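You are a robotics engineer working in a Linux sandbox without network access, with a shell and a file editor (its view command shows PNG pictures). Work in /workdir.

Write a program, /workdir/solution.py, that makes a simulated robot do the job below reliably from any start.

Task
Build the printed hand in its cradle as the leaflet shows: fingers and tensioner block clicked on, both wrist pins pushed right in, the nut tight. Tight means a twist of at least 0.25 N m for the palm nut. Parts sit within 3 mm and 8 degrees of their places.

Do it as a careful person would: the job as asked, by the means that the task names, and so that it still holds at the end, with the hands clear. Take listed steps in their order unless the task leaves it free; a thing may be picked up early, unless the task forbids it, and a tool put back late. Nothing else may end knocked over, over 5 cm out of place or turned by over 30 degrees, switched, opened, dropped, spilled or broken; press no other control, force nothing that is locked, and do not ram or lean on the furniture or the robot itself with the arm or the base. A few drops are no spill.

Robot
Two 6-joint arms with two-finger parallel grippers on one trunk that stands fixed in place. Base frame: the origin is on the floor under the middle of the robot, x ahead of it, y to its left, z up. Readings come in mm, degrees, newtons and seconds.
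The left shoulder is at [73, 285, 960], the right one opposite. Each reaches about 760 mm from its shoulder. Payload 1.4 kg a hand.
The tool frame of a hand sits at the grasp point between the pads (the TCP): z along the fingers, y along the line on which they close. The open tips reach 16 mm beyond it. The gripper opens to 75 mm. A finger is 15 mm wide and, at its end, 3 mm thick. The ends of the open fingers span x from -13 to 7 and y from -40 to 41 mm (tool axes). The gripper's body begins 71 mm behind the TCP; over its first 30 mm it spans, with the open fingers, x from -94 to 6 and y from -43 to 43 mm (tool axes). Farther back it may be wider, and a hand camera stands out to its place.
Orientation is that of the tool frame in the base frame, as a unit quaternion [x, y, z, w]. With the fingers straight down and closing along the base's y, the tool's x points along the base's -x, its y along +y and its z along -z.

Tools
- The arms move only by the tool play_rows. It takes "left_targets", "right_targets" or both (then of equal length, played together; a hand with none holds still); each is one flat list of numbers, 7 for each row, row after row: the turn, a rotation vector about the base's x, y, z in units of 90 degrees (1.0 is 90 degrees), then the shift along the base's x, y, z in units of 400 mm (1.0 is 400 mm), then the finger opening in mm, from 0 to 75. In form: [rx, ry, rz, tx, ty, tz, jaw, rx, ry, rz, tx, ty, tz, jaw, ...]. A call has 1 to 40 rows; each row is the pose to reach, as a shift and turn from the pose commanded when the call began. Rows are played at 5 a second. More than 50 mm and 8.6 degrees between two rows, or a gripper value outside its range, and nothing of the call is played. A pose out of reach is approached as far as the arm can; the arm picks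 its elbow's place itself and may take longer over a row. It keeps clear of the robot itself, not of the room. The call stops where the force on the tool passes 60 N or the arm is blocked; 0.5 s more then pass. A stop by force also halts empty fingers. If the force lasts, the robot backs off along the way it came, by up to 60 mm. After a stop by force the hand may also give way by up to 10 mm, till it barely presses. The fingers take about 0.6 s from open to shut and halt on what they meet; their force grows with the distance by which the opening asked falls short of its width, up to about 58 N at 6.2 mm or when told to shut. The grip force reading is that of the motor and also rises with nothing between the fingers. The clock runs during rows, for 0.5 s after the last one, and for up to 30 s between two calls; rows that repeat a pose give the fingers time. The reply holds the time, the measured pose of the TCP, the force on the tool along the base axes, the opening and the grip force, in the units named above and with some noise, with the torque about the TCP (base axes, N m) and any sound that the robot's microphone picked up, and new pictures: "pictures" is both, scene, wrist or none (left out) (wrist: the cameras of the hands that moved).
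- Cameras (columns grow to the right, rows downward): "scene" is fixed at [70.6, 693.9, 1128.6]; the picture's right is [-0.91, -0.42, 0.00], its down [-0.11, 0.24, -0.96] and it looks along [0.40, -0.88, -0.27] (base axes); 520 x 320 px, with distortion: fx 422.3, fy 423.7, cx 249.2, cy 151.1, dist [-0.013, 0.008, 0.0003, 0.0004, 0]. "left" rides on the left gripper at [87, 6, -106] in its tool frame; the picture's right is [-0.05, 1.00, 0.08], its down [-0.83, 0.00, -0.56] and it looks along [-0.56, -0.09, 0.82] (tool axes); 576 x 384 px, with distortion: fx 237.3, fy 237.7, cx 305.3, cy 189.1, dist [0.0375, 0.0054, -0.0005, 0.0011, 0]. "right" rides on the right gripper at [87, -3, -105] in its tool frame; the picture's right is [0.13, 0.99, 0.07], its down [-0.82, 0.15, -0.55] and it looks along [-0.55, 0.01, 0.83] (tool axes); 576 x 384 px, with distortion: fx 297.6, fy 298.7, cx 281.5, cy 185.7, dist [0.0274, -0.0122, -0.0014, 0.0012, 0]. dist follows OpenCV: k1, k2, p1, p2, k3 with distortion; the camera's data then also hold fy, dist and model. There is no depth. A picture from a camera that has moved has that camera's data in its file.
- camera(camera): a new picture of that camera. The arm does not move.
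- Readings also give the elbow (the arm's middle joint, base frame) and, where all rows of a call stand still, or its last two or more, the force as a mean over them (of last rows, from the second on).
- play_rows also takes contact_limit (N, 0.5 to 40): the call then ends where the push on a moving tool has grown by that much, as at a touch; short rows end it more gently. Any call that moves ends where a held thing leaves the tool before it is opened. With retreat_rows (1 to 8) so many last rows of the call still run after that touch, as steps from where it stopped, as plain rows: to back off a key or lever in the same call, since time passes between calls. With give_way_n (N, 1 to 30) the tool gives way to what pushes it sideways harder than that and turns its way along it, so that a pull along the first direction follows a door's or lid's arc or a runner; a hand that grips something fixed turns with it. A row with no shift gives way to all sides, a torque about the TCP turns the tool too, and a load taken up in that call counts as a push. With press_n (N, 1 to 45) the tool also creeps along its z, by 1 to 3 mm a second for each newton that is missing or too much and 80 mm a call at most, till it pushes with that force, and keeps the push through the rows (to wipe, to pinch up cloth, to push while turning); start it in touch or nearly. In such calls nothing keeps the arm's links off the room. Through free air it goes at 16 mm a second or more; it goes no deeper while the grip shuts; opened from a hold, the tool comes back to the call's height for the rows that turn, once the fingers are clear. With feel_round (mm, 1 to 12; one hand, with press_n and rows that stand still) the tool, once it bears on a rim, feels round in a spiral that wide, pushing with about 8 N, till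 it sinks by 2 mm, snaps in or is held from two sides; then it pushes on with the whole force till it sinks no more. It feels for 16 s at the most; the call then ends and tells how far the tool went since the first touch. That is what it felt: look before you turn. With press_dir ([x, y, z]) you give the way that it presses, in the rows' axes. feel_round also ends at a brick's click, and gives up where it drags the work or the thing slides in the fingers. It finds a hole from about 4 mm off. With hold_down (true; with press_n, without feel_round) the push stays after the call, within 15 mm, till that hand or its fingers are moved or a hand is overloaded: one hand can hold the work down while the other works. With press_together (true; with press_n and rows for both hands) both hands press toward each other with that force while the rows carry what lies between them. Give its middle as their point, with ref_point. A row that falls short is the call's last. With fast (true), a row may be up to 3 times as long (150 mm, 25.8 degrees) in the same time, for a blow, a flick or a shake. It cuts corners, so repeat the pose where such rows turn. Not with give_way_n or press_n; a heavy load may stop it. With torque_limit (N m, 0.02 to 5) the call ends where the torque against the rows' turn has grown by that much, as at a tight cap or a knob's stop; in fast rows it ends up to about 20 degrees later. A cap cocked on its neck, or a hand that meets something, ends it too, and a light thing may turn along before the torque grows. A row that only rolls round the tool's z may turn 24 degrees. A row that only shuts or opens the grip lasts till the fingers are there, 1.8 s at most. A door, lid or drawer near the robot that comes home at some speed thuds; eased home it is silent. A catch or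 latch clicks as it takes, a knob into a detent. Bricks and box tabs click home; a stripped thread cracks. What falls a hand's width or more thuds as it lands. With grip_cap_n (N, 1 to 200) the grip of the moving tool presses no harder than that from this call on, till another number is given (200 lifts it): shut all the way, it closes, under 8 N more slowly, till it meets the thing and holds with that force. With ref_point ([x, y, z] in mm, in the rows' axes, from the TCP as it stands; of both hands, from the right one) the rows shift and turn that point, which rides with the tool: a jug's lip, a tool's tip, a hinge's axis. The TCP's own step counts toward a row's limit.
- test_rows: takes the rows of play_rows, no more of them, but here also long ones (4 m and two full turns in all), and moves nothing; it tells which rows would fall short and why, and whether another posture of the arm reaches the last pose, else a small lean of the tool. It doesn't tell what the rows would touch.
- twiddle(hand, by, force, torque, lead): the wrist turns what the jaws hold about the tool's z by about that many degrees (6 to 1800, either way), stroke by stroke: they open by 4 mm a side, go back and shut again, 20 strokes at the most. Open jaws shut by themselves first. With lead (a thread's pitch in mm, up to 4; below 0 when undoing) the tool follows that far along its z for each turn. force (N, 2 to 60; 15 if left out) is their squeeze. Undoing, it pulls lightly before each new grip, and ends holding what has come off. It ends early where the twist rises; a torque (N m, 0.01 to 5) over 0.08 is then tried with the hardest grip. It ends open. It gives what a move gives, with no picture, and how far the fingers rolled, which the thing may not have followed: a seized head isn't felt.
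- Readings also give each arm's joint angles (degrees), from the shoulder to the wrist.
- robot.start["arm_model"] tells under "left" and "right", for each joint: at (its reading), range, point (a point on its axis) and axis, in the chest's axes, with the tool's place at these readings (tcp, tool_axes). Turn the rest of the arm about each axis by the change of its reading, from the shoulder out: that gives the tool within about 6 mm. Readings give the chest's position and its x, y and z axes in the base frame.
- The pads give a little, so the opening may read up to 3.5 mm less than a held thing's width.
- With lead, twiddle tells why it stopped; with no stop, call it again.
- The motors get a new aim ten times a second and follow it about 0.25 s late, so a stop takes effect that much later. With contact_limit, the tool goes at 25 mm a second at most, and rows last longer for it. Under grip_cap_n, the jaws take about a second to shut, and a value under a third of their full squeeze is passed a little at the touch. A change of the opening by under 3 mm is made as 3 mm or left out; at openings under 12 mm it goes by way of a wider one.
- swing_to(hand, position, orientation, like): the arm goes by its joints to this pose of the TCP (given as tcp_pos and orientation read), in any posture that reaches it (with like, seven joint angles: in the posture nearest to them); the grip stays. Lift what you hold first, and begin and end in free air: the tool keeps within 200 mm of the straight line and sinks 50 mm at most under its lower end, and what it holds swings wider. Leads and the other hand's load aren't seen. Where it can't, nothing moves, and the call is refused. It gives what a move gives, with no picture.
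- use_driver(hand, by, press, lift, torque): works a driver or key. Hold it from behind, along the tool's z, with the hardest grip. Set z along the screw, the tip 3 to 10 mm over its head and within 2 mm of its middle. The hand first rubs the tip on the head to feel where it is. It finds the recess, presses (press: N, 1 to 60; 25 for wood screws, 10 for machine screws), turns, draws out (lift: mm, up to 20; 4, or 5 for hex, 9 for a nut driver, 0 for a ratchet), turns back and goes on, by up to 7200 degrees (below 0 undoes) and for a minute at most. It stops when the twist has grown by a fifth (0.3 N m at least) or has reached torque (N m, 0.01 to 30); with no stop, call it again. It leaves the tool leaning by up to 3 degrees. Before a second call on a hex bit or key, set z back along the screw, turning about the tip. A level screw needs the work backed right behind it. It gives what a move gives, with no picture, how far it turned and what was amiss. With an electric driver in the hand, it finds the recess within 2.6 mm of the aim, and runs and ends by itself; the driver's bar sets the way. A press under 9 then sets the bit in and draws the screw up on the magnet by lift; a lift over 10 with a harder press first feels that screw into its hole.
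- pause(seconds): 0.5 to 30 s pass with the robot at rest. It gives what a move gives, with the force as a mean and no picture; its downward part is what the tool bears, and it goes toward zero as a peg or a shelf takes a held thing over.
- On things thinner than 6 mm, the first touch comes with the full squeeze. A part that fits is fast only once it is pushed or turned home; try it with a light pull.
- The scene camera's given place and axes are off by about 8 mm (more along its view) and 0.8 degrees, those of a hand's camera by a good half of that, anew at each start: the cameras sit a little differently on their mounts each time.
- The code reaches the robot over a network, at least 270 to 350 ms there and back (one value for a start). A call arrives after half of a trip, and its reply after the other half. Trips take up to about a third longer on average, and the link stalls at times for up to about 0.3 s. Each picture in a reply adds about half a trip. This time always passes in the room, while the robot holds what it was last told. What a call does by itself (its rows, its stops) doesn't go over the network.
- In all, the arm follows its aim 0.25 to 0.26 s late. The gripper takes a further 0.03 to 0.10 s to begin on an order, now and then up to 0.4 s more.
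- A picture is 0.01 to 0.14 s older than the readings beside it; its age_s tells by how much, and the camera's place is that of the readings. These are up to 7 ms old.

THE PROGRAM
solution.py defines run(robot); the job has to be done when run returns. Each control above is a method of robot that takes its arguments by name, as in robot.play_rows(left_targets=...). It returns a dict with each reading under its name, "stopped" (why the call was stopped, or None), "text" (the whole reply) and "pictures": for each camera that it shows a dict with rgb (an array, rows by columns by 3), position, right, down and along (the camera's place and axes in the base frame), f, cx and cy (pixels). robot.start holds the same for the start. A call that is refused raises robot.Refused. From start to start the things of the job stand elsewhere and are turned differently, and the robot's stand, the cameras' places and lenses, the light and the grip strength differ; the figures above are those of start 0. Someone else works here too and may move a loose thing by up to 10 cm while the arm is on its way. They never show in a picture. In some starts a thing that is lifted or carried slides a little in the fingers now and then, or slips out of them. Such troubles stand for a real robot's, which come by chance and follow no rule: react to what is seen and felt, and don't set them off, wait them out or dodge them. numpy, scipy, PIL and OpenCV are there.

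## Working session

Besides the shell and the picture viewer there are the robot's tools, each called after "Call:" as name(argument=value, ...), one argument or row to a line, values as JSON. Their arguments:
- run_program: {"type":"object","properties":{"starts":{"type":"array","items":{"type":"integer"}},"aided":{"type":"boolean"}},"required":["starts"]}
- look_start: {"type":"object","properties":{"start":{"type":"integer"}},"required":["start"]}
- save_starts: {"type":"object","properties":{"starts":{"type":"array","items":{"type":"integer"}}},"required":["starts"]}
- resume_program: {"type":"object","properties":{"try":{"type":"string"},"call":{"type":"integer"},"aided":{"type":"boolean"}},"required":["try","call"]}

Start 0 reads:
t: 0.0
left_tcp_pos: [271.6, -7.3, 983.1]
left_orientation: [0.003, 1.0, -0.004, -0.001]
left_ft_force: [0.0, -0.1, 0.3]
left_wrist_torque: [-0.04, 0.01, 0.03]
left_opening: 74.9
left_gripper_force: 0.1
left_joint angles: [50.1, 29.1, 0.0, 67.2, 83.4, 89.6, 49.8]
left_elbow: [154.9, 186.1, 1191.2]
right_tcp_pos: [160.1, -544.5, 981.5]
right_orientation: [0.0, 1.0, -0.005, -0.003]
right_ft_force: [-0.1, 0.7, 0.3]
right_wrist_torque: [0.0, 0.0, 0.01]
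right_opening: 74.9
right_gripper_force: 0.1
right_joint angles: [-59.2, 2.1, 0.0, 102.2, 75.3, 90.6, -59.1]
right_elbow: [74.8, -325.9, 1224.1]
chest position: [0.1, 0.1, 960.1]
chest axes: [[1.0, 0.0, 0.0], [0.0, 1.0, 0.0], [0.0, 0.0, 1.0]]
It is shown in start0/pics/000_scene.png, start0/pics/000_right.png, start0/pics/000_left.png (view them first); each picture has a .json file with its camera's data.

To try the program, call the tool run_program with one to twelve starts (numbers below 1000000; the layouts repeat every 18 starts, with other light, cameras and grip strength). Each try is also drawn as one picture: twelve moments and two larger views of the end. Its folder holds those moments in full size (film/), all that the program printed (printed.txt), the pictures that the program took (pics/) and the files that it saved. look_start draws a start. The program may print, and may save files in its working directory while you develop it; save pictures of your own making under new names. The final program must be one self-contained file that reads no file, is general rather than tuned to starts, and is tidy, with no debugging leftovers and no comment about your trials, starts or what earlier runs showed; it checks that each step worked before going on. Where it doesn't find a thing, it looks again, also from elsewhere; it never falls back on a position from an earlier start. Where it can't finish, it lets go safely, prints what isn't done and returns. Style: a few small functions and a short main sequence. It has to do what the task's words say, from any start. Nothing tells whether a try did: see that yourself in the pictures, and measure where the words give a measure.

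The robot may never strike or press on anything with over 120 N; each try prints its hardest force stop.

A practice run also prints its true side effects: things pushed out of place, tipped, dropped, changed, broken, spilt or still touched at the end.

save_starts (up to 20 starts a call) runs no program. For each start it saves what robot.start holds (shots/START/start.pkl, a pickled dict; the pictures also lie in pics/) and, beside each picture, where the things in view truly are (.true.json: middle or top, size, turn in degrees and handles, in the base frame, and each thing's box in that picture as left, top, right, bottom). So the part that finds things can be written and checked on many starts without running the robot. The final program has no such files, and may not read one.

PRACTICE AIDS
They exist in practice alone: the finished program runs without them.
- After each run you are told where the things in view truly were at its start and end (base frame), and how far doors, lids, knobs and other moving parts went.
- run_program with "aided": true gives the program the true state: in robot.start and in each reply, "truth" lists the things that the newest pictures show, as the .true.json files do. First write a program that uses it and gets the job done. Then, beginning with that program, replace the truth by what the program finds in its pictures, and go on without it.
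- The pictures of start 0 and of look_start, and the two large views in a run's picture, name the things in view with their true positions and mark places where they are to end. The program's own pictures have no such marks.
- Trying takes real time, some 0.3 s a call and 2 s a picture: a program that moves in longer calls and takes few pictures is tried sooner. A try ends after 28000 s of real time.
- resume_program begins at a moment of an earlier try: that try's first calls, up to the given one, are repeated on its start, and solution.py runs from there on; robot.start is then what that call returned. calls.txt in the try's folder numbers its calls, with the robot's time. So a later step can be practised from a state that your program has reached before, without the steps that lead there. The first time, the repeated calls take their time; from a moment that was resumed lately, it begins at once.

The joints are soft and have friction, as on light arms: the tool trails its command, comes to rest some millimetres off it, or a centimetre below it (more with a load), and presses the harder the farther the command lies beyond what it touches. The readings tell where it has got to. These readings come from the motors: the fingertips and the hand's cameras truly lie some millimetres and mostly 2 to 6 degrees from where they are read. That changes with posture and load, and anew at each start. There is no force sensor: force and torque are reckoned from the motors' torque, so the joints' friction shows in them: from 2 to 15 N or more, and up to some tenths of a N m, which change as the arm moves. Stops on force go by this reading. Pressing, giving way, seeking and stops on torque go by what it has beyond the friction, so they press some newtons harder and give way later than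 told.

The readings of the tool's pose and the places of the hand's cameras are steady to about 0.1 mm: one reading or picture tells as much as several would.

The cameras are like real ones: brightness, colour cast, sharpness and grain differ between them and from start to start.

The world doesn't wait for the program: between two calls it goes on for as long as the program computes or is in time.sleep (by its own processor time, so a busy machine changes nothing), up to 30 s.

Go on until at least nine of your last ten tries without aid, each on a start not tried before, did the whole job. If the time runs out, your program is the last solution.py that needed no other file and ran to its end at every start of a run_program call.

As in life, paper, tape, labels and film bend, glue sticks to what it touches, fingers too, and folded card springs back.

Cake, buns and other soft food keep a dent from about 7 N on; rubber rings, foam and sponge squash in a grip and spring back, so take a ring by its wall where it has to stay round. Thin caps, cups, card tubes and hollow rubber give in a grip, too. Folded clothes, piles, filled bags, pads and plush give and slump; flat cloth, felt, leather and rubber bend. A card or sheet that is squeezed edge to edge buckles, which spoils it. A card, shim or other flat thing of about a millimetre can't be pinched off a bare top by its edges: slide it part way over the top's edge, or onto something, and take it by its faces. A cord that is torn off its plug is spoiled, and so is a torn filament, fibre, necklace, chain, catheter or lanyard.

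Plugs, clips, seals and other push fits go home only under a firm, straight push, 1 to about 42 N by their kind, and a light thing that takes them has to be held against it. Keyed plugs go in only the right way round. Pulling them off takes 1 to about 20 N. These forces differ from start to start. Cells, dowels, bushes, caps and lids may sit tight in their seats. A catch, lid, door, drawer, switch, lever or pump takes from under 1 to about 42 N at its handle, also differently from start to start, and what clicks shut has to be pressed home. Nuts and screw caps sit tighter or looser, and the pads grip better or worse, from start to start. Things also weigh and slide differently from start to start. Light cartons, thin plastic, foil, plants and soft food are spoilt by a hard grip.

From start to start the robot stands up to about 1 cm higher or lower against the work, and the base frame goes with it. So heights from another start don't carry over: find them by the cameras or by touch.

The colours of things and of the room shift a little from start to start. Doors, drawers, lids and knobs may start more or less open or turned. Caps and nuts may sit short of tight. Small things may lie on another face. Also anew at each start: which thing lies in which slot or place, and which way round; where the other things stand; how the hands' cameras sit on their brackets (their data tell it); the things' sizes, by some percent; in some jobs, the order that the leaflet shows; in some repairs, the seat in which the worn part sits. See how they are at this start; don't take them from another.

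```bash
cd /workdir; ls -laR . | head -50; for f in start0/pics/*.json; do echo $f; cat $f; echo; done; nproc; free -g
```

```text
.:
total 16
drwxr-xr-x  4 agent agent 4096 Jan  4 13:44 .
drwxr-xr-x 22 root  root  4096 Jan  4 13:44 ..
drwxr-xr-x  2 agent agent 4096 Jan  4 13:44 pics
drwxr-xr-x  3 agent agent 4096 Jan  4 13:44 start0

./pics:
total 8
drwxr-xr-x 2 agent agent 4096 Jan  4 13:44 .
drwxr-xr-x 4 agent agent 4096 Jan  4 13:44 ..

./start0:
total 12
drwxr-xr-x 3 agent agent 4096 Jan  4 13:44 .
drwxr-xr-x 4 agent agent 4096 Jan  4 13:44 ..
drwxr-xr-x 2 agent agent 4096 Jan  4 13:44 pics

./start0/pics:
total 936
drwxr-xr-x 2 agent agent   4096 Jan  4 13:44 .
drwxr-xr-x 3 agent agent   4096 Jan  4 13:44 ..
-rw-r--r-- 1 agent agent    274 Jan  1  1970 000_left.json
-rw-r--r-- 1 agent agent 327996 Jan  1  1970 000_left.png
-rw-r--r-- 1 agent agent    276 Jan  1  1970 000_right.json
-rw-r--r-- 1 agent agent 344515 Jan  1  1970 000_right.png
-rw-r--r-- 1 agent agent    271 Jan  1  1970 000_scene.json
-rw-r--r-- 1 agent agent 256273 Jan  1  1970 000_scene.png
start0/pics/000_left.json
{"position": [184.7, -1.0, 1090.4], "right": [0.0561, 0.9947, -0.0854], "down": [0.8269, 0.0016, 0.5623], "along": [0.5595, -0.1022, -0.8225], "f": 237.3, "cx": 305.3, "cy": 189.1, "fy": 237.7, "dist": [0.0375, 0.0054, -0.0005, 0.0011, 0], "model": "radial", "age_s": 0.049}
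start0/pics/000_right.json
{"position": [73.3, -546.9, 1086.6], "right": [-0.1304, 0.9885, -0.0766], "down": [0.8261, 0.1511, 0.5429], "along": [0.5482, 0.0075, -0.8363], "f": 297.6, "cx": 281.5, "cy": 185.7, "fy": 298.7, "dist": [0.0274, -0.0122, -0.0014, 0.0012, 0], "model": "radial", "age_s": 0.057}
start0/pics/000_scene.json
{"position": [70.6, 693.9, 1128.6], "right": [-0.9085, -0.4179, 0.0], "down": [-0.1121, 0.2437, -0.9633], "along": [0.4025, -0.8752, -0.2683], "f": 422.3, "cx": 249.2, "cy": 151.1, "fy": 423.7, "dist": [-0.013, 0.008, 0.0003, 0.0004, 0], "model": "radial", "age_s": 0.04}
2
               total        used        free      shared  buff/cache   available
Mem:               3           0           3           0           0           3
Swap:              0           0           0
```

View /workdir/start0/pics/000_scene.png

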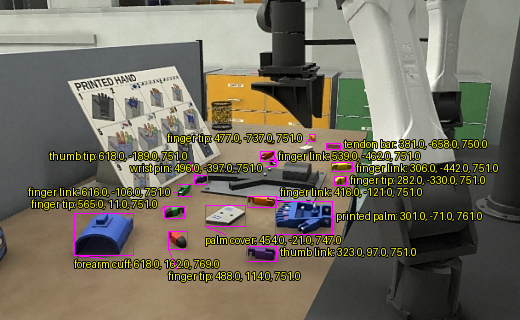

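View /workdir/start0/pics/000_right.png

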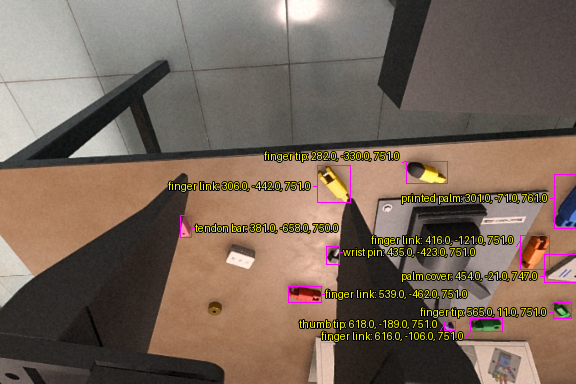

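View /workdir/start0/pics/000_left.png

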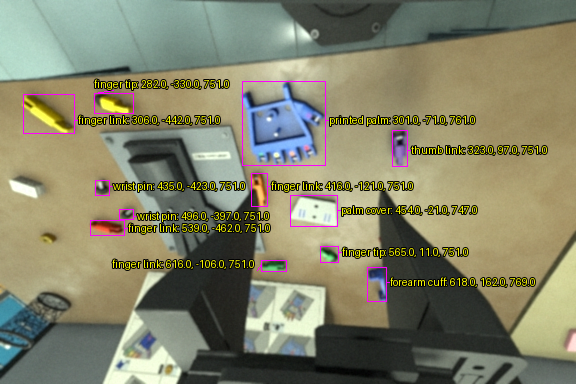

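Call:
save_starts(
  starts=[0,1,2,3,4,5,6,7,8,9,10,11,12,13,14,15,16,17],
)

```text
shots/0: start.pkl, pics/000_scene.true.json, pics/000_right.true.json, pics/000_left.true.json
shots/1: start.pkl, pics/000_scene.true.json, pics/000_right.true.json, pics/000_left.true.json
shots/2: start.pkl, pics/000_scene.true.json, pics/000_right.true.json, pics/000_left.true.json
shots/3: start.pkl, pics/000_scene.true.json, pics/000_right.true.json, pics/000_left.true.json
shots/4: start.pkl, pics/000_scene.true.json, pics/000_right.true.json, pics/000_left.true.json
shots/5: start.pkl, pics/000_scene.true.json, pics/000_right.true.json, pics/000_left.true.json
shots/6: start.pkl, pics/000_scene.true.json, pics/000_right.true.json, pics/000_left.true.json
shots/7: start.pkl, pics/000_scene.true.json, pics/000_right.true.json, pics/000_left.true.json
shots/8: start.pkl, pics/000_scene.true.json, pics/000_right.true.json, pics/000_left.true.json
shots/9: start.pkl, pics/000_scene.true.json, pics/000_right.true.json, pics/000_left.true.json
shots/10: start.pkl, pics/000_scene.true.json, pics/000_right.true.json, pics/000_left.true.json
shots/11: start.pkl, pics/000_scene.true.json, pics/000_right.true.json, pics/000_left.true.json
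shots/12: start.pkl, pics/000_scene.true.json, pics/000_right.true.json, pics/000_left.true.json
shots/13: start.pkl, pics/000_scene.true.json, pics/000_right.true.json, pics/000_left.true.json
shots/14: start.pkl, pics/000_scene.true.json, pics/000_right.true.json, pics/000_left.true.json
shots/15: start.pkl, pics/000_scene.true.json, pics/000_right.true.json, pics/000_left.true.json
shots/16: start.pkl, pics/000_scene.true.json, pics/000_right.true.json, pics/000_left.true.json
shots/17: start.pkl, pics/000_scene.true.json, pics/000_right.true.json, pics/000_left.true.json
```

Call:
look_start(
  start=0,
)

```text
t: 0.0
left_tcp_pos: [271.6, -7.3, 983.1]
left_orientation: [0.003, 1.0, -0.004, -0.001]
left_ft_force: [0.0, -0.1, 0.3]
left_wrist_torque: [-0.04, 0.01, 0.03]
left_opening: 74.9
left_gripper_force: 0.1
left_joint angles: [50.1, 29.1, 0.0, 67.2, 83.4, 89.6, 49.8]
left_elbow: [154.9, 186.1, 1191.2]
right_tcp_pos: [160.1, -544.5, 981.5]
right_orientation: [0.0, 1.0, -0.005, -0.003]
right_ft_force: [-0.1, 0.7, 0.3]
right_wrist_torque: [0.0, 0.0, 0.01]
right_opening: 74.9
right_gripper_force: 0.1
right_joint angles: [-59.2, 2.1, 0.0, 102.2, 75.3, 90.6, -59.1]
right_elbow: [74.8, -325.9, 1224.1]
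chest position: [0.1, 0.1, 960.1]
chest axes: [[1.0, 0.0, 0.0], [0.0, 1.0, 0.0], [0.0, 0.0, 1.0]]
pictures: runs/002_start0/pics/000_scene.png, runs/002_start0/pics/000_right.png, runs/002_start0/pics/000_left.png
```

```bash
cd /workdir; ls -R shots/0 runs; for f in shots/0/pics/*.true.json; do echo $f; cat $f; echo; done; python3 -c "
import pickle
d=pickle.load(open('shots/0/start.pkl','rb'))
for k,v in d.items():
    if k=='pictures':
        for c,p in v.items(): print(c,{a:(b if a!='rgb' else b.shape) for a,b in p.items()})
    else: print(k,v)
"; python3 -c "import cv2,scipy,numpy,sys;print(cv2.__version__,scipy.__version__,numpy.__version__,sys.version)"; pip list 2>/dev/null; which gcc g++ cc clang
```

```text
runs:
002_start0

runs/002_start0:
pics

runs/002_start0/pics:
000_left.json
000_left.png
000_right.json
000_right.png
000_scene.json
000_scene.png

shots/0:
pics
start.pkl

shots/0/pics:
000_left.json
000_left.png
000_left.true.json
000_right.json
000_right.png
000_right.true.json
000_scene.json
000_scene.png
000_scene.true.json
shots/0/pics/000_left.true.json
{"time_s": 0.0, "things": [{"name": "printed palm", "centre": [301.0, -71.0, 761.0], "size": [118.0, 116.0, 38.0], "yaw": -76.0, "tilt": 0, "foot_top_z": [743.0, 780.0], "box": [242, 81, 325, 165]}, {"name": "tendon bar", "centre": [381.0, -658.0, 750.0], "size": [48.0, 14.0, 15.0], "yaw": -165.0, "tilt": 0, "foot_top_z": [743.0, 757.0]}, {"name": "palm cover", "centre": [454.0, -21.0, 747.0], "size": [89.0, 52.0, 9.0], "yaw": -97.0, "tilt": 0, "foot_top_z": [743.0, 752.0], "box": [290, 195, 337, 226]}, {"name": "forearm cuff", "centre": [618.0, 162.0, 769.0], "size": [79.0, 108.0, 53.0], "yaw": -154.0, "tilt": 0, "foot_top_z": [743.0, 796.0], "box": [367, 267, 386, 301]}, {"name": "wrist pin", "centre":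 [435.0, -423.0, 751.0], "size": [17.0, 19.0, 28.0], "yaw": 164.0, "tilt": 90, "foot_top_z": [743.0, 759.0], "box": [95, 180, 109, 195]}, {"name": "wrist pin", "centre": [496.0, -397.0, 751.0], "size": [17.0, 19.0, 28.0], "yaw": -48.0, "tilt": 90, "foot_top_z": [743.0, 759.0], "box": [119, 209, 133, 219]}, {"name": "thumb link", "centre": [323.0, 97.0, 751.0], "size": [44.0, 43.0, 18.0], "yaw": 57.0, "tilt": 0, "foot_top_z": [743.0, 760.0], "box": [392, 130, 407, 166]}, {"name": "thumb tip", "centre": [618.0, -189.0, 751.0], "size": [35.0, 34.0, 18.0], "yaw": 121.0, "tilt": 0, "foot_top_z": [743.0, 760.0]}, {"name": "finger link", "centre": [539.0, -462.0, 751.0], "size": [24.0, 60.0, 18.0], "yaw": -23.0, "tilt": 0, "foot_top_z": [743.0, 760.0], "box": [90, 220, 124, 235]}, {"name": "finger tip", "centre": [488.0, 114.0, 751.0], "size": [21.0, 50.0, 18.0], "yaw": 56.0, "tilt": 0, "foot_top_z": [743.0, 760.0]}, {"name": "finger link", "centre": [416.0, -121.0, 751.0], "size": [19.0, 63.0, 18.0], "yaw": 94.0, "tilt": 0, "foot_top_z": [743.0, 760.0], "box": [251, 173, 267, 206]}, {"name": "finger tip", "centre": [477.0, -737.0, 751.0], "size": [18.0, 53.0, 18.0], "yaw": -156.0, "tilt": 0, "foot_top_z": [743.0, 760.0]}, {"name": "finger link", "centre": [306.0, -442.0, 751.0], "size": [20.0, 61.0, 18.0], "yaw": 136.0, "tilt": 0, "foot_top_z": [743.0, 760.0], "box": [23, 94, 74, 133]}, {"name": "finger tip", "centre": [282.0, -330.0, 751.0], "size": [18.0, 50.0, 18.0], "yaw": 168.0, "tilt": 0, "foot_top_z": [743.0, 760.0], "box": [94, 93, 133, 113]}, {"name": "finger link", "centre": [616.0, -106.0, 751.0], "size": [24.0, 53.0, 18.0], "yaw": 17.0, "tilt": 0, "foot_top_z": [743.0, 760.0], "box": [261, 260, 286, 271]}, {"name": "finger tip", "centre": [565.0, 11.0, 751.0], "size":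 [20.0, 44.0, 18.0], "yaw": -27.0, "tilt": 0, "foot_top_z": [743.0, 760.0], "box": [320, 246, 338, 262]}]}
shots/0/pics/000_right.true.json
{"time_s": 0.0, "things": [{"name": "printed palm", "centre": [301.0, -71.0, 761.0], "size": [118.0, 116.0, 38.0], "yaw": -76.0, "tilt": 0, "foot_top_z": [743.0, 780.0], "box": [554, 174, 584, 228]}, {"name": "tendon bar", "centre": [381.0, -658.0, 750.0], "size": [48.0, 14.0, 15.0], "yaw": -165.0, "tilt": 0, "foot_top_z": [743.0, 757.0], "box": [180, 215, 191, 237]}, {"name": "palm cover", "centre": [454.0, -21.0, 747.0], "size": [89.0, 52.0, 9.0], "yaw": -97.0, "tilt": 0, "foot_top_z": [743.0, 752.0], "box": [544, 254, 584, 282]}, {"name": "forearm cuff", "centre": [618.0, 162.0, 769.0], "size": [79.0, 108.0, 53.0], "yaw": -154.0, "tilt": 0, "foot_top_z": [743.0, 796.0]}, {"name": "wrist pin", "centre": [435.0, -423.0, 751.0], "size": [17.0, 19.0, 28.0], "yaw": 164.0, "tilt": 90, "foot_top_z": [743.0, 759.0], "box": [326, 246, 339, 264]}, {"name": "wrist pin", "centre": [496.0, -397.0, 751.0], "size": [17.0, 19.0, 28.0], "yaw": -48.0, "tilt": 90, "foot_top_z": [743.0, 759.0]}, {"name": "thumb link", "centre": [323.0, 97.0, 751.0], "size": [44.0, 43.0, 18.0], "yaw": 57.0, "tilt": 0, "foot_top_z": [743.0, 760.0]}, {"name": "thumb tip", "centre": [618.0, -189.0, 751.0], "size": [35.0, 34.0, 18.0], "yaw": 121.0, "tilt": 0, "foot_top_z": [743.0, 760.0], "box": [444, 321, 455, 330]}, {"name": "finger link", "centre": [539.0, -462.0, 751.0], "size": [24.0, 60.0, 18.0], "yaw": -23.0, "tilt": 0, "foot_top_z": [743.0, 760.0], "box": [288, 286, 321, 302]}, {"name": "finger tip", "centre": [488.0, 114.0, 751.0], "size": [21.0, 50.0, 18.0], "yaw": 56.0, "tilt": 0, "foot_top_z": [743.0, 760.0]}, {"name": "finger link", "centre": [416.0, -121.0,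 751.0], "size": [19.0, 63.0, 18.0], "yaw": 94.0, "tilt": 0, "foot_top_z": [743.0, 760.0], "box": [520, 235, 549, 269]}, {"name": "finger tip", "centre": [477.0, -737.0, 751.0], "size": [18.0, 53.0, 18.0], "yaw": -156.0, "tilt": 0, "foot_top_z": [743.0, 760.0]}, {"name": "finger link", "centre": [306.0, -442.0, 751.0], "size": [20.0, 61.0, 18.0], "yaw": 136.0, "tilt": 0, "foot_top_z": [743.0, 760.0], "box": [317, 165, 350, 202]}, {"name": "finger tip", "centre": [282.0, -330.0, 751.0], "size": [18.0, 50.0, 18.0], "yaw": 168.0, "tilt": 0, "foot_top_z": [743.0, 760.0], "box": [406, 161, 447, 183]}, {"name": "finger link", "centre": [616.0, -106.0, 751.0], "size": [24.0, 53.0, 18.0], "yaw": 17.0, "tilt": 0, "foot_top_z": [743.0, 760.0], "box": [470, 318, 502, 331]}, {"name": "finger tip", "centre": [565.0, 11.0, 751.0], "size": [20.0, 44.0, 18.0], "yaw": -27.0, "tilt": 0, "foot_top_z": [743.0, 760.0], "box": [553, 302, 571, 318]}]}
shots/0/pics/000_scene.true.json
{"time_s": 0.0, "things": [{"name": "printed palm", "centre": [301.0, -71.0, 761.0], "size": [118.0, 116.0, 38.0], "yaw": -76.0, "tilt": 0, "foot_top_z": [743.0, 780.0], "box": [275, 201, 332, 234]}, {"name": "tendon bar", "centre": [381.0, -658.0, 750.0], "size": [48.0, 14.0, 15.0], "yaw": -165.0, "tilt": 0, "foot_top_z": [743.0, 757.0], "box": [326, 143, 340, 149]}, {"name": "palm cover", "centre": [454.0, -21.0, 747.0], "size": [89.0, 52.0, 9.0], "yaw": -97.0, "tilt": 0, "foot_top_z": [743.0, 752.0], "box": [205, 205, 245, 226]}, {"name": "forearm cuff", "centre": [618.0, 162.0, 769.0], "size": [79.0, 108.0, 53.0], "yaw": -154.0, "tilt": 0, "foot_top_z": [743.0, 796.0], "box": [74, 213, 133, 255]}, {"name": "wrist pin", "centre": [435.0, -423.0, 751.0], "size": [17.0, 19.0, 28.0], "yaw": 164.0, "tilt": 90, "foot_top_z":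 [743.0, 759.0]}, {"name": "wrist pin", "centre": [496.0, -397.0, 751.0], "size": [17.0, 19.0, 28.0], "yaw": -48.0, "tilt": 90, "foot_top_z": [743.0, 759.0], "box": [269, 159, 276, 166]}, {"name": "thumb link", "centre": [323.0, 97.0, 751.0], "size": [44.0, 43.0, 18.0], "yaw": 57.0, "tilt": 0, "foot_top_z": [743.0, 760.0], "box": [247, 246, 276, 261]}, {"name": "thumb tip", "centre": [618.0, -189.0, 751.0], "size": [35.0, 34.0, 18.0], "yaw": 121.0, "tilt": 0, "foot_top_z": [743.0, 760.0], "box": [194, 175, 207, 184]}, {"name": "finger link", "centre": [539.0, -462.0, 751.0], "size": [24.0, 60.0, 18.0], "yaw": -23.0, "tilt": 0, "foot_top_z": [743.0, 760.0], "box": [260, 151, 274, 161]}, {"name": "finger tip", "centre": [488.0, 114.0, 751.0], "size": [21.0, 50.0, 18.0], "yaw": 56.0, "tilt": 0, "foot_top_z": [743.0, 760.0], "box": [168, 231, 187, 249]}, {"name": "finger link", "centre": [416.0, -121.0, 751.0], "size": [19.0, 63.0, 18.0], "yaw": 94.0, "tilt": 0, "foot_top_z": [743.0, 760.0], "box": [247, 196, 276, 207]}, {"name": "finger tip", "centre": [477.0, -737.0, 751.0], "size": [18.0, 53.0, 18.0], "yaw": -156.0, "tilt": 0, "foot_top_z": [743.0, 760.0], "box": [309, 134, 315, 141]}, {"name": "finger link", "centre": [306.0, -442.0, 751.0], "size": [20.0, 61.0, 18.0], "yaw": 136.0, "tilt": 0, "foot_top_z": [743.0, 760.0], "box": [331, 162, 352, 171]}, {"name": "finger tip", "centre": [282.0, -330.0, 751.0], "size": [18.0, 50.0, 18.0], "yaw": 168.0, "tilt": 0, "foot_top_z": [743.0, 760.0], "box": [334, 176, 346, 185]}, {"name": "finger link", "centre": [616.0, -106.0, 751.0], "size": [24.0, 53.0, 18.0], "yaw": 17.0, "tilt": 0, "foot_top_z": [743.0, 760.0], "box": [177, 184, 191, 196]}, {"name": "finger tip", "centre": [565.0, 11.0, 751.0], "size": [20.0, 44.0, 18.0], "yaw":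 -27.0, "tilt": 0, "foot_top_z": [743.0, 760.0], "box": [164, 206, 184, 218]}]}
stopped None
text t: 0.0
left_tcp_pos: [271.6, -7.3, 983.1]
left_orientation: [0.003, 1.0, -0.004, -0.001]
left_ft_force: [0.0, -0.1, 0.3]
left_wrist_torque: [-0.04, 0.01, 0.03]
left_opening: 74.9
left_gripper_force: 0.1
left_joint angles: [50.1, 29.1, 0.0, 67.2, 83.4, 89.6, 49.8]
left_elbow: [154.9, 186.1, 1191.2]
right_tcp_pos: [160.1, -544.5, 981.5]
right_orientation: [0.0, 1.0, -0.005, -0.003]
right_ft_force: [-0.1, 0.7, 0.3]
right_wrist_torque: [0.0, 0.0, 0.01]
right_opening: 74.9
right_gripper_force: 0.1
right_joint angles: [-59.2, 2.1, 0.0, 102.2, 75.3, 90.6, -59.1]
right_elbow: [74.8, -325.9, 1224.1]
chest position: [0.1, 0.1, 960.1]
chest axes: [[1.0, 0.0, 0.0], [0.0, 1.0, 0.0], [0.0, 0.0, 1.0]]
t 0.0
left_tcp_pos [271.6, -7.3, 983.1]
left_orientation [0.003, 1.0, -0.004, -0.001]
left_ft_force [0.0, -0.1, 0.3]
left_wrist_torque [-0.04, 0.01, 0.03]
left_opening 74.9
left_gripper_force 0.1
left_joint angles [50.1, 29.1, 0.0, 67.2, 83.4, 89.6, 49.8]
left_elbow [154.9, 186.1, 1191.2]
right_tcp_pos [160.1, -544.5, 981.5]
right_orientation [0.0, 1.0, -0.005, -0.003]
right_ft_force [-0.1, 0.7, 0.3]
right_wrist_torque [0.0, 0.0, 0.01]
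right_opening 74.9
right_gripper_force 0.1
right_joint angles [-59.2, 2.1, 0.0, 102.2, 75.3, 90.6, -59.1]
right_elbow [74.8, -325.9, 1224.1]
chest position [0.1, 0.1, 960.1]
chest axes [[1.0, 0.0, 0.0], [0.0, 1.0, 0.0], [0.0, 0.0, 1.0]]
scene {'position': array([  70.6,  693.9, 1128.6]), 'right': array([-0.9085, -0.4179,  0.    ]), 'down': array([-0.1121,  0.2437, -0.9633]), 'along': array([ 0.4025, -0.8752, -0.2683]), 'f': 422.3, 'cx': 249.2, 'cy': 151.1, 'fy': 423.7, 'dist': array([-0.013 ,  0.008 ,  0.0003,  0.0004,  0.    ]), 'model': 'radial', 'age_s': 0.04, 'rgb': (320, 520, 3)}
right {'position': array([  73.3, -546.9, 1086.6]), 'right': array([-0.1304,  0.9885, -0.0766]), 'down': array([0.8261, 0.1511, 0.5429]), 'along': array([ 0.5482,  0.0075, -0.8363]), 'f': 297.6, 'cx': 281.5, 'cy': 185.7, 'fy': 298.7, 'dist': array([ 0.0274, -0.0122, -0.0014,  0.0012,  0.    ]), 'model': 'radial', 'age_s': 0.057, 'rgb': (384, 576, 3)}
left {'position': array([ 1.8470e+02, -1.0000e+00,  1.0904e+03]), 'right': array([ 0.0561,  0.9947, -0.0854]), 'down': array([0.8269, 0.0016, 0.5623]), 'along': array([ 0.5595, -0.1022, -0.8225]), 'f': 237.3, 'cx': 305.3, 'cy': 189.1, 'fy': 237.7, 'dist': array([ 0.0375,  0.0054, -0.0005,  0.0011,  0.    ]), 'model': 'radial', 'age_s': 0.049, 'rgb': (384, 576, 3)}
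arm_model {'left': {'at': [50.1, 29.14, 0.0, 67.16, 83.4, 89.6, 49.81], 'range': [[-148.0, 173.0], [-88.0, 118.0], [0.0, 0.0], [2.0, 175.0], [-88.0, 88.0], [2.0, 178.0], [-118.0, 118.0]], 'point': [[60.0, 300.0, -40.9], [72.8, 284.6, 0.0], [72.8, 284.6, 0.0], [155.3, 186.0, 230.6], [315.7, -5.8, 263.3], [341.3, -36.4, 189.5], [315.9, -6.4, 154.0]], 'axis': [[0.0, 0.0, -1.0], [0.7672, 0.6415, 0.0], [0.0, 0.0, 0.0], [0.7672, 0.6415, 0.0], [0.7672, 0.6415, 0.0], [0.6415, -0.7671, 0.0051], [0.0021, 0.0084, 1.0]], 'slides': [False, False, False, False, False, False, False], 'tcp': [271.6, -7.3, 23.1], 'tool_axes': [[-1.0, 0.0051, 0.002], [0.0051, 1.0, -0.0084], [-0.0021, -0.0084, -1.0]]}, 'right': {'at': [-59.15, 2.14, 0.0, 102.18, 75.29, 90.57, -59.11], 'range': [[-148.0, 173.0], [-88.0, 118.0], [0.0, 0.0], [2.0, 175.0], [-88.0, 88.0], [2.0, 178.0], [-118.0, 118.0]], 'point': [[60.0, -300.0, -40.9], [70.3, -317.2, 0.0], [70.3, -317.2, 0.0], [75.3, -325.6, 263.8], [204.7, -542.2, 261.3], [225.2, -576.5, 187.6], [204.7, -543.0, 152.0]], 'axis': [[0.0, 0.0, 1.0], [0.8585, 0.5128, 0.0], [0.0, 0.0, 0.0], [0.8585, 0.5128, 0.0], [0.8585, 0.5128, 0.0], [-0.5128, 0.8585, -0.0068], [-0.005, -0.0109, -0.9999]], 'slides': [False, False, False, False, False, False, False], 'tcp': [160.1, -544.4, 21.3], 'tool_axes': [[-1.0, 0.0008, 0.005], [0.0008, 0.9999, -0.0109], [-0.005, -0.0109, -0.9999]]}}
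4.12.0 1.16.1 2.3.5 3.13.15 (main, Aug  5 2026, 12:25:43) [GCC 15.3.0]which: no gcc in (/usr/local/sbin:/usr/local/bin:/usr/sbin:/usr/bin:/sbin:/bin)
which: no g++ in (/usr/local/sbin:/usr/local/bin:/usr/sbin:/usr/bin:/sbin:/bin)
which: no cc in (/usr/local/sbin:/usr/local/bin:/usr/sbin:/usr/bin:/sbin:/bin)
which: no clang in (/usr/local/sbin:/usr/local/bin:/usr/sbin:/usr/bin:/sbin:/bin)
```

```bash
cd /workdir; python3 - <<'E'
import pkgutil
print(sorted(m.name for m in pkgutil.iter_modules() if 'site-packages' in str(m.module_finder)))
from PIL import Image
import os
os.makedirs('v',exist_ok=True)
im=Image.open('shots/0/pics/000_scene.png'); im.resize((1560,960),Image.LANCZOS).save('v/a.png')
im=Image.open('shots/0/pics/000_left.png'); im.resize((1728,1152),Image.LANCZOS).save('v/b.png')
im=Image.open('shots/0/pics/000_right.png'); im.resize((1728,1152),Image.LANCZOS).save('v/c.png')
E
```

```text
['OpenGL', 'PIL', 'absl', 'etils', 'fsspec', 'glfw', 'importlib_resources', 'mujoco', 'numpy', 'scipy', 'typing_extensions', 'zipp']
```

View /workdir/v/a.png

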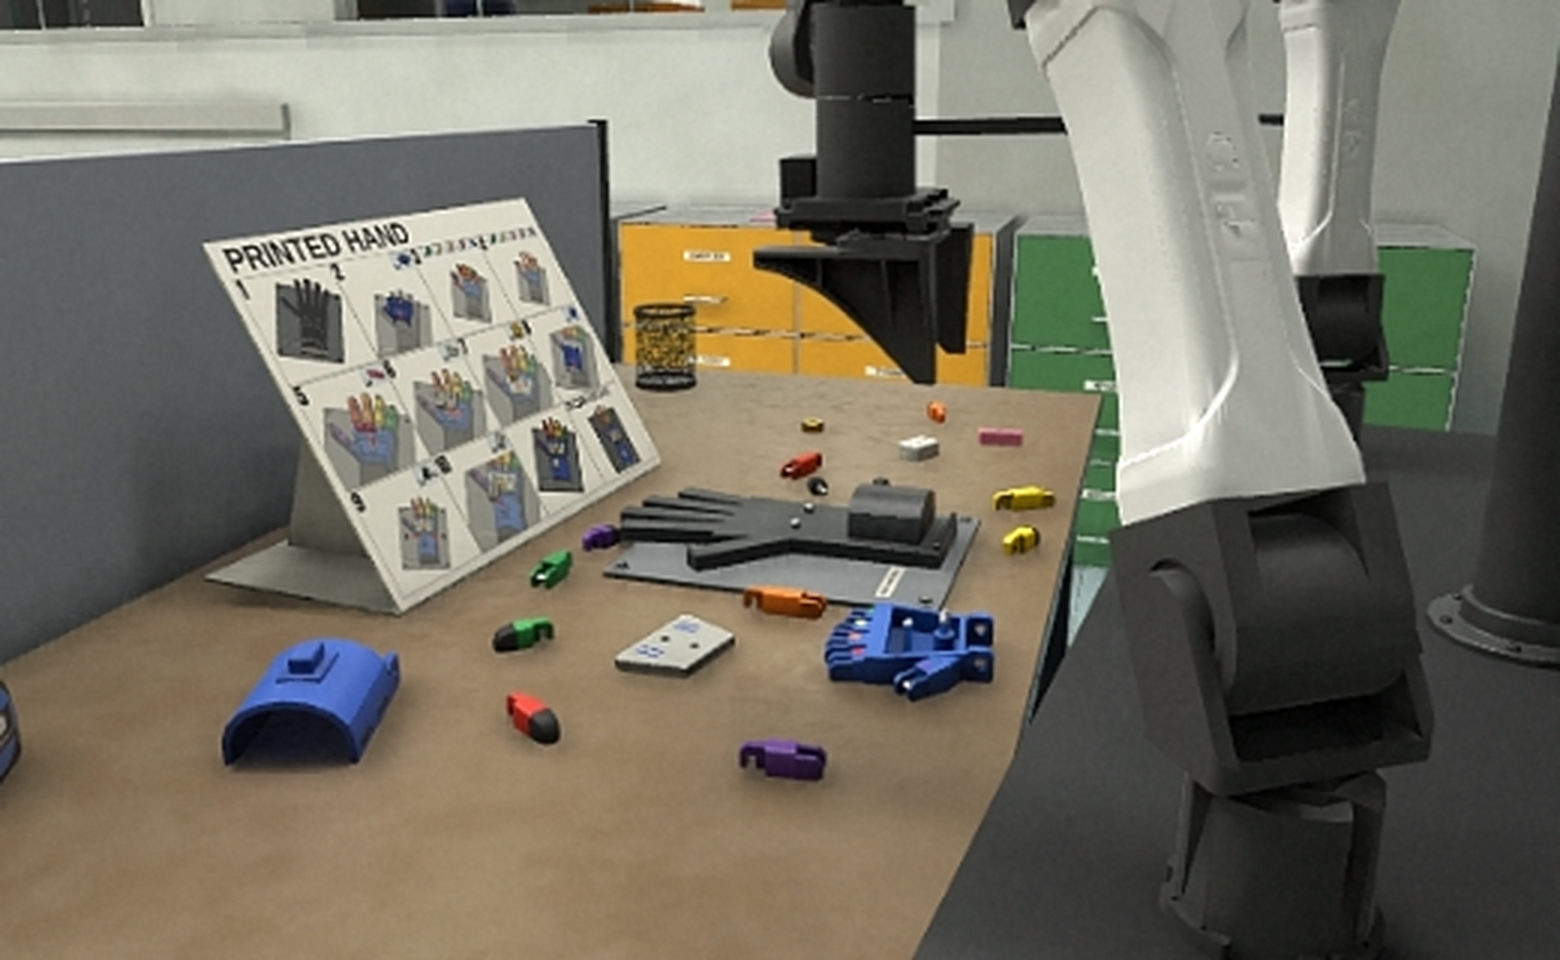

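View /workdir/v/b.png

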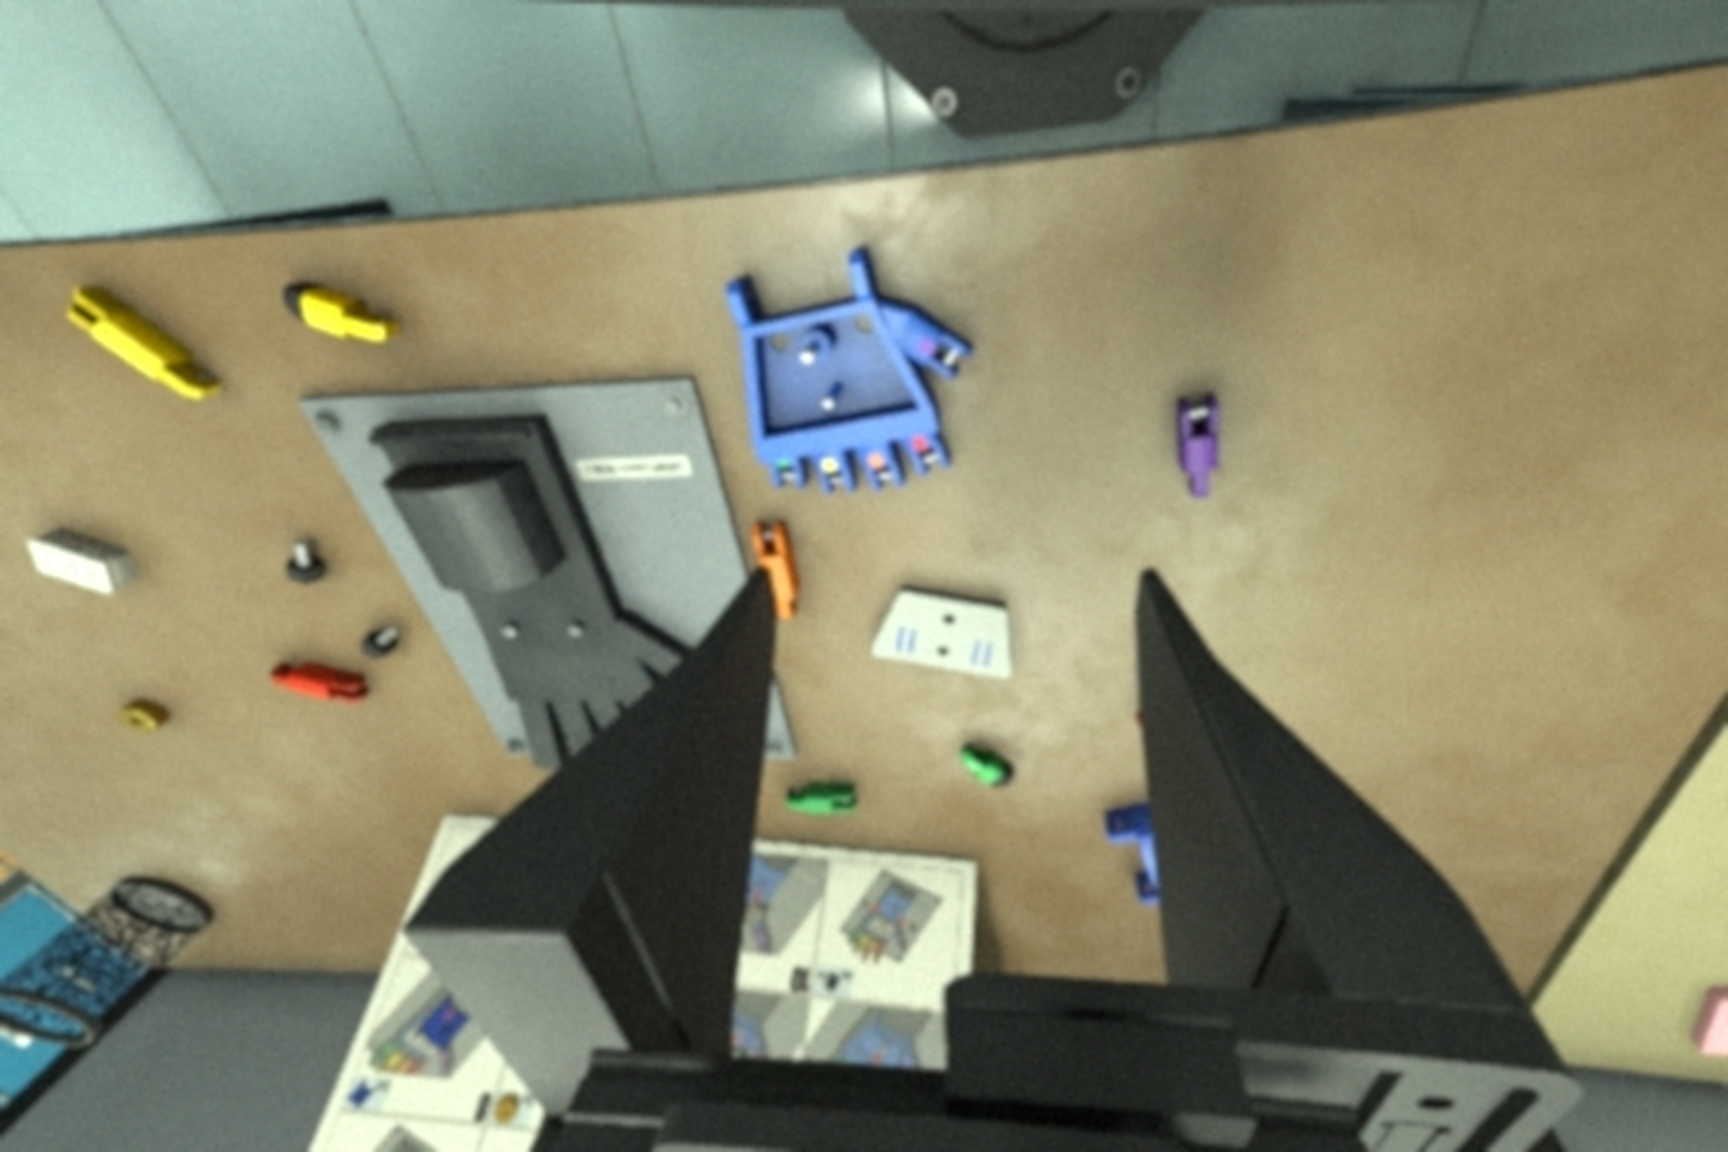

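View /workdir/v/c.png

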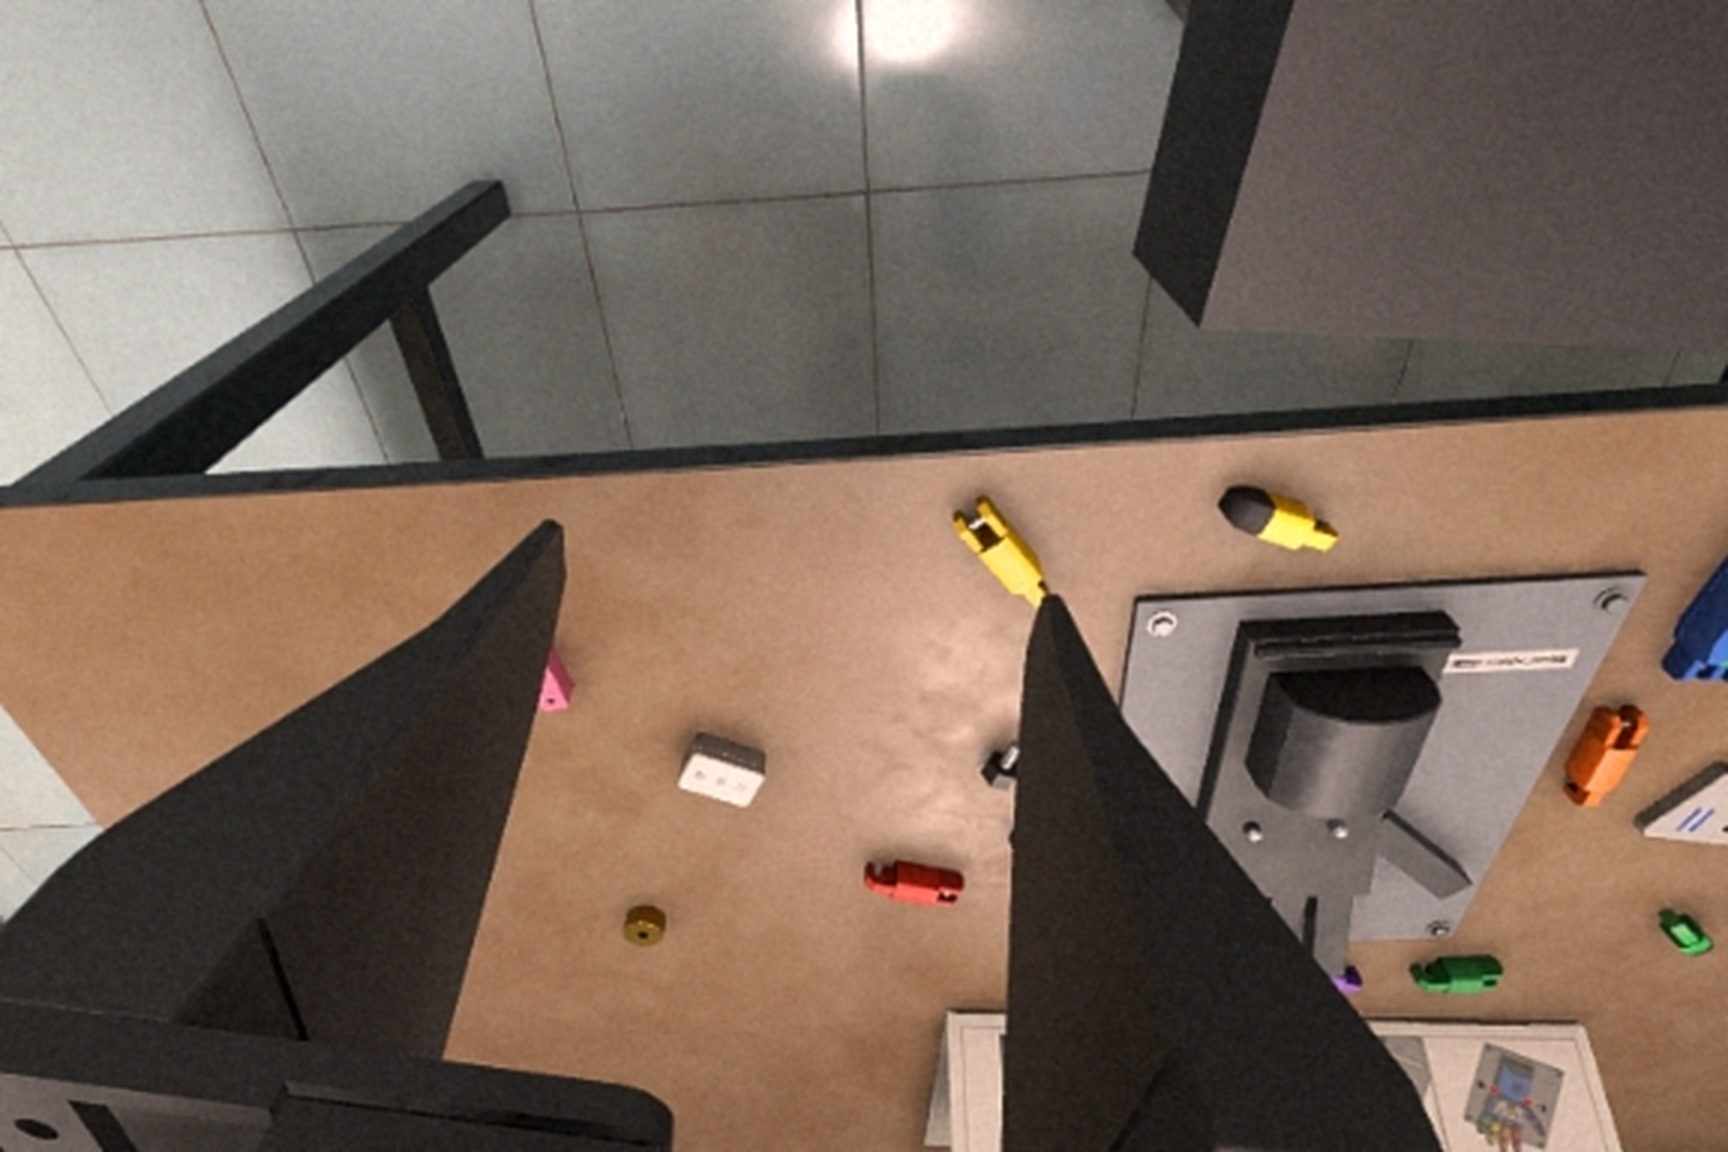

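```bash
cd /workdir; python3 - <<'E'
from PIL import Image, ImageDraw
for cam,(w,h) in (('scene',(520,320)),('left',(576,384)),('right',(576,384))):
    S=Image.new('RGB',(w*3,h*6))
    for i in range(18):
        im=Image.open(f'shots/{i}/pics/000_{cam}.png'); d=ImageDraw.Draw(im); d.text((3,3),str(i),fill=(255,0,0))
        S.paste(im,((i%3)*w,(i//3)*h))
    S.save(f'v/all_{cam}.png')
import json,pickle
for i in range(18):
    d=pickle.load(open(f'shots/{i}/start.pkl','rb'))
    t=json.load(open(f'shots/{i}/pics/000_scene.true.json'))['things']
    print(i,d['left_tcp_pos'],d['right_tcp_pos'],d['pictures']['scene']['position'],d['pictures']['scene']['f'],d['pictures']['left']['f'],d['pictures']['right']['f'],len(t),t[0]['foot_top_z'],t[0]['size'], sorted(set(x['name'] for x in t)-{'finger link','finger tip','printed palm','wrist pin','thumb link','thumb tip','palm cover','forearm cuff','tendon bar'}))
E
```

```text
0 [271.6, -7.3, 983.1] [160.1, -544.5, 981.5] [  70.6  693.9 1128.6] 422.3 237.3 297.6 16 [743.0, 780.0] [118.0, 116.0, 38.0] []
1 [270.8, -54.9, 979.5] [292.9, -454.7, 1000.5] [  141.  -1207.1  1173.2] 363.3 256.1 246.4 16 [742.0, 776.0] [105.0, 104.0, 33.0] []
2 [272.5, -6.2, 985.5] [290.0, -417.5, 982.9] [   -2.7 -1427.4  1458.7] 426.5 266.9 263.4 16 [748.0, 781.0] [105.0, 104.0, 34.0] []
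3 [273.6, -4.0, 970.0] [269.4, -372.9, 1028.0] [  -43.  -1268.7  1257.1] 367.5 237.2 245.4 16 [733.0, 766.0] [105.0, 104.0, 33.0] []
4 [316.1, 346.9, 969.4] [265.8, -358.8, 969.4] [  149.9 -1115.6  1322.9] 351.3 238.5 245.9 16 [733.0, 769.0] [111.0, 110.0, 35.0] []
5 [270.9, -41.2, 972.6] [269.5, -403.4, 970.1] [  185.  -1174.2  1240.9] 383.1 258.2 290.4 16 [732.0, 769.0] [115.0, 113.0, 36.0] []
6 [305.0, 300.3, 1022.5] [163.9, -537.2, 1022.5] [ -231.2 -1654.7  1440.3] 422.3 243.2 248.6 16 [749.0, 783.0] [106.0, 105.0, 34.0] []
7 [286.0, 353.3, 983.2] [396.0, -303.0, 884.1] [ 105.2 1118.  1304.1] 422.3 278.1 305.7 16 [745.0, 783.0] [120.0, 118.0, 38.0] []
8 [271.6, -4.0, 974.9] [165.5, -545.8, 971.6] [  128.1 -1230.1  1157.5] 352.5 272.8 246.7 16 [736.0, 771.0] [112.0, 110.0, 36.0] []
9 [317.7, 348.1, 983.3] [159.0, -545.8, 986.3] [  301.1 -1195.7  1215.8] 349.2 261.6 264.6 16 [749.0, 782.0] [105.0, 103.0, 33.0] []
10 [272.1, -3.4, 984.2] [299.4, -312.3, 1018.5] [  295.9 -1234.3  1107. ] 398.9 241.9 271.5 16 [743.0, 781.0] [122.0, 120.0, 39.0] []
11 [337.8, 197.9, 971.7] [266.1, -64.2, 973.2] [  10.   969.6 1090.1] 426.5 255.6 304.8 16 [736.0, 771.0] [112.0, 111.0, 36.0] []
12 [315.1, 117.2, 981.5] [289.5, -162.1, 981.4] [  16.2 -971.5 1125.1] 415.5 287.8 265.0 16 [743.0, 780.0] [114.0, 112.0, 36.0] []
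13 [316.4, 347.4, 979.8] [316.3, -364.0, 979.7] [   45.3 -1140.4  1178.1] 418.1 266.6 264.8 16 [742.0, 778.0] [113.0, 111.0, 36.0] []
14 [226.3, 502.0, 976.9] [288.7, -418.4, 975.3] [ 259.7 1107.2 1293.1] 404.3 262.1 280.2 16 [741.0, 775.0] [108.0, 106.0, 34.0] []
15 [267.4, -50.9, 976.6] [311.6, -415.6, 995.0] [  -21.4 -1075.4  1258.3] 362.8 269.4 248.9 16 [735.0, 773.0] [120.0, 118.0, 38.0] []
16 [271.1, -21.9, 973.8] [267.8, -411.7, 970.7] [ -402.5 -1680.3  1612.4] 439.5 273.1 254.4 16 [732.0, 770.0] [121.0, 119.0, 39.0] []
17 [271.4, -4.0, 976.4] [158.0, -537.1, 1028.1] [  216.7 -1214.9  1324.2] 391.2 260.9 305.8 16 [736.0, 774.0] [121.0, 119.0, 38.0] []
```

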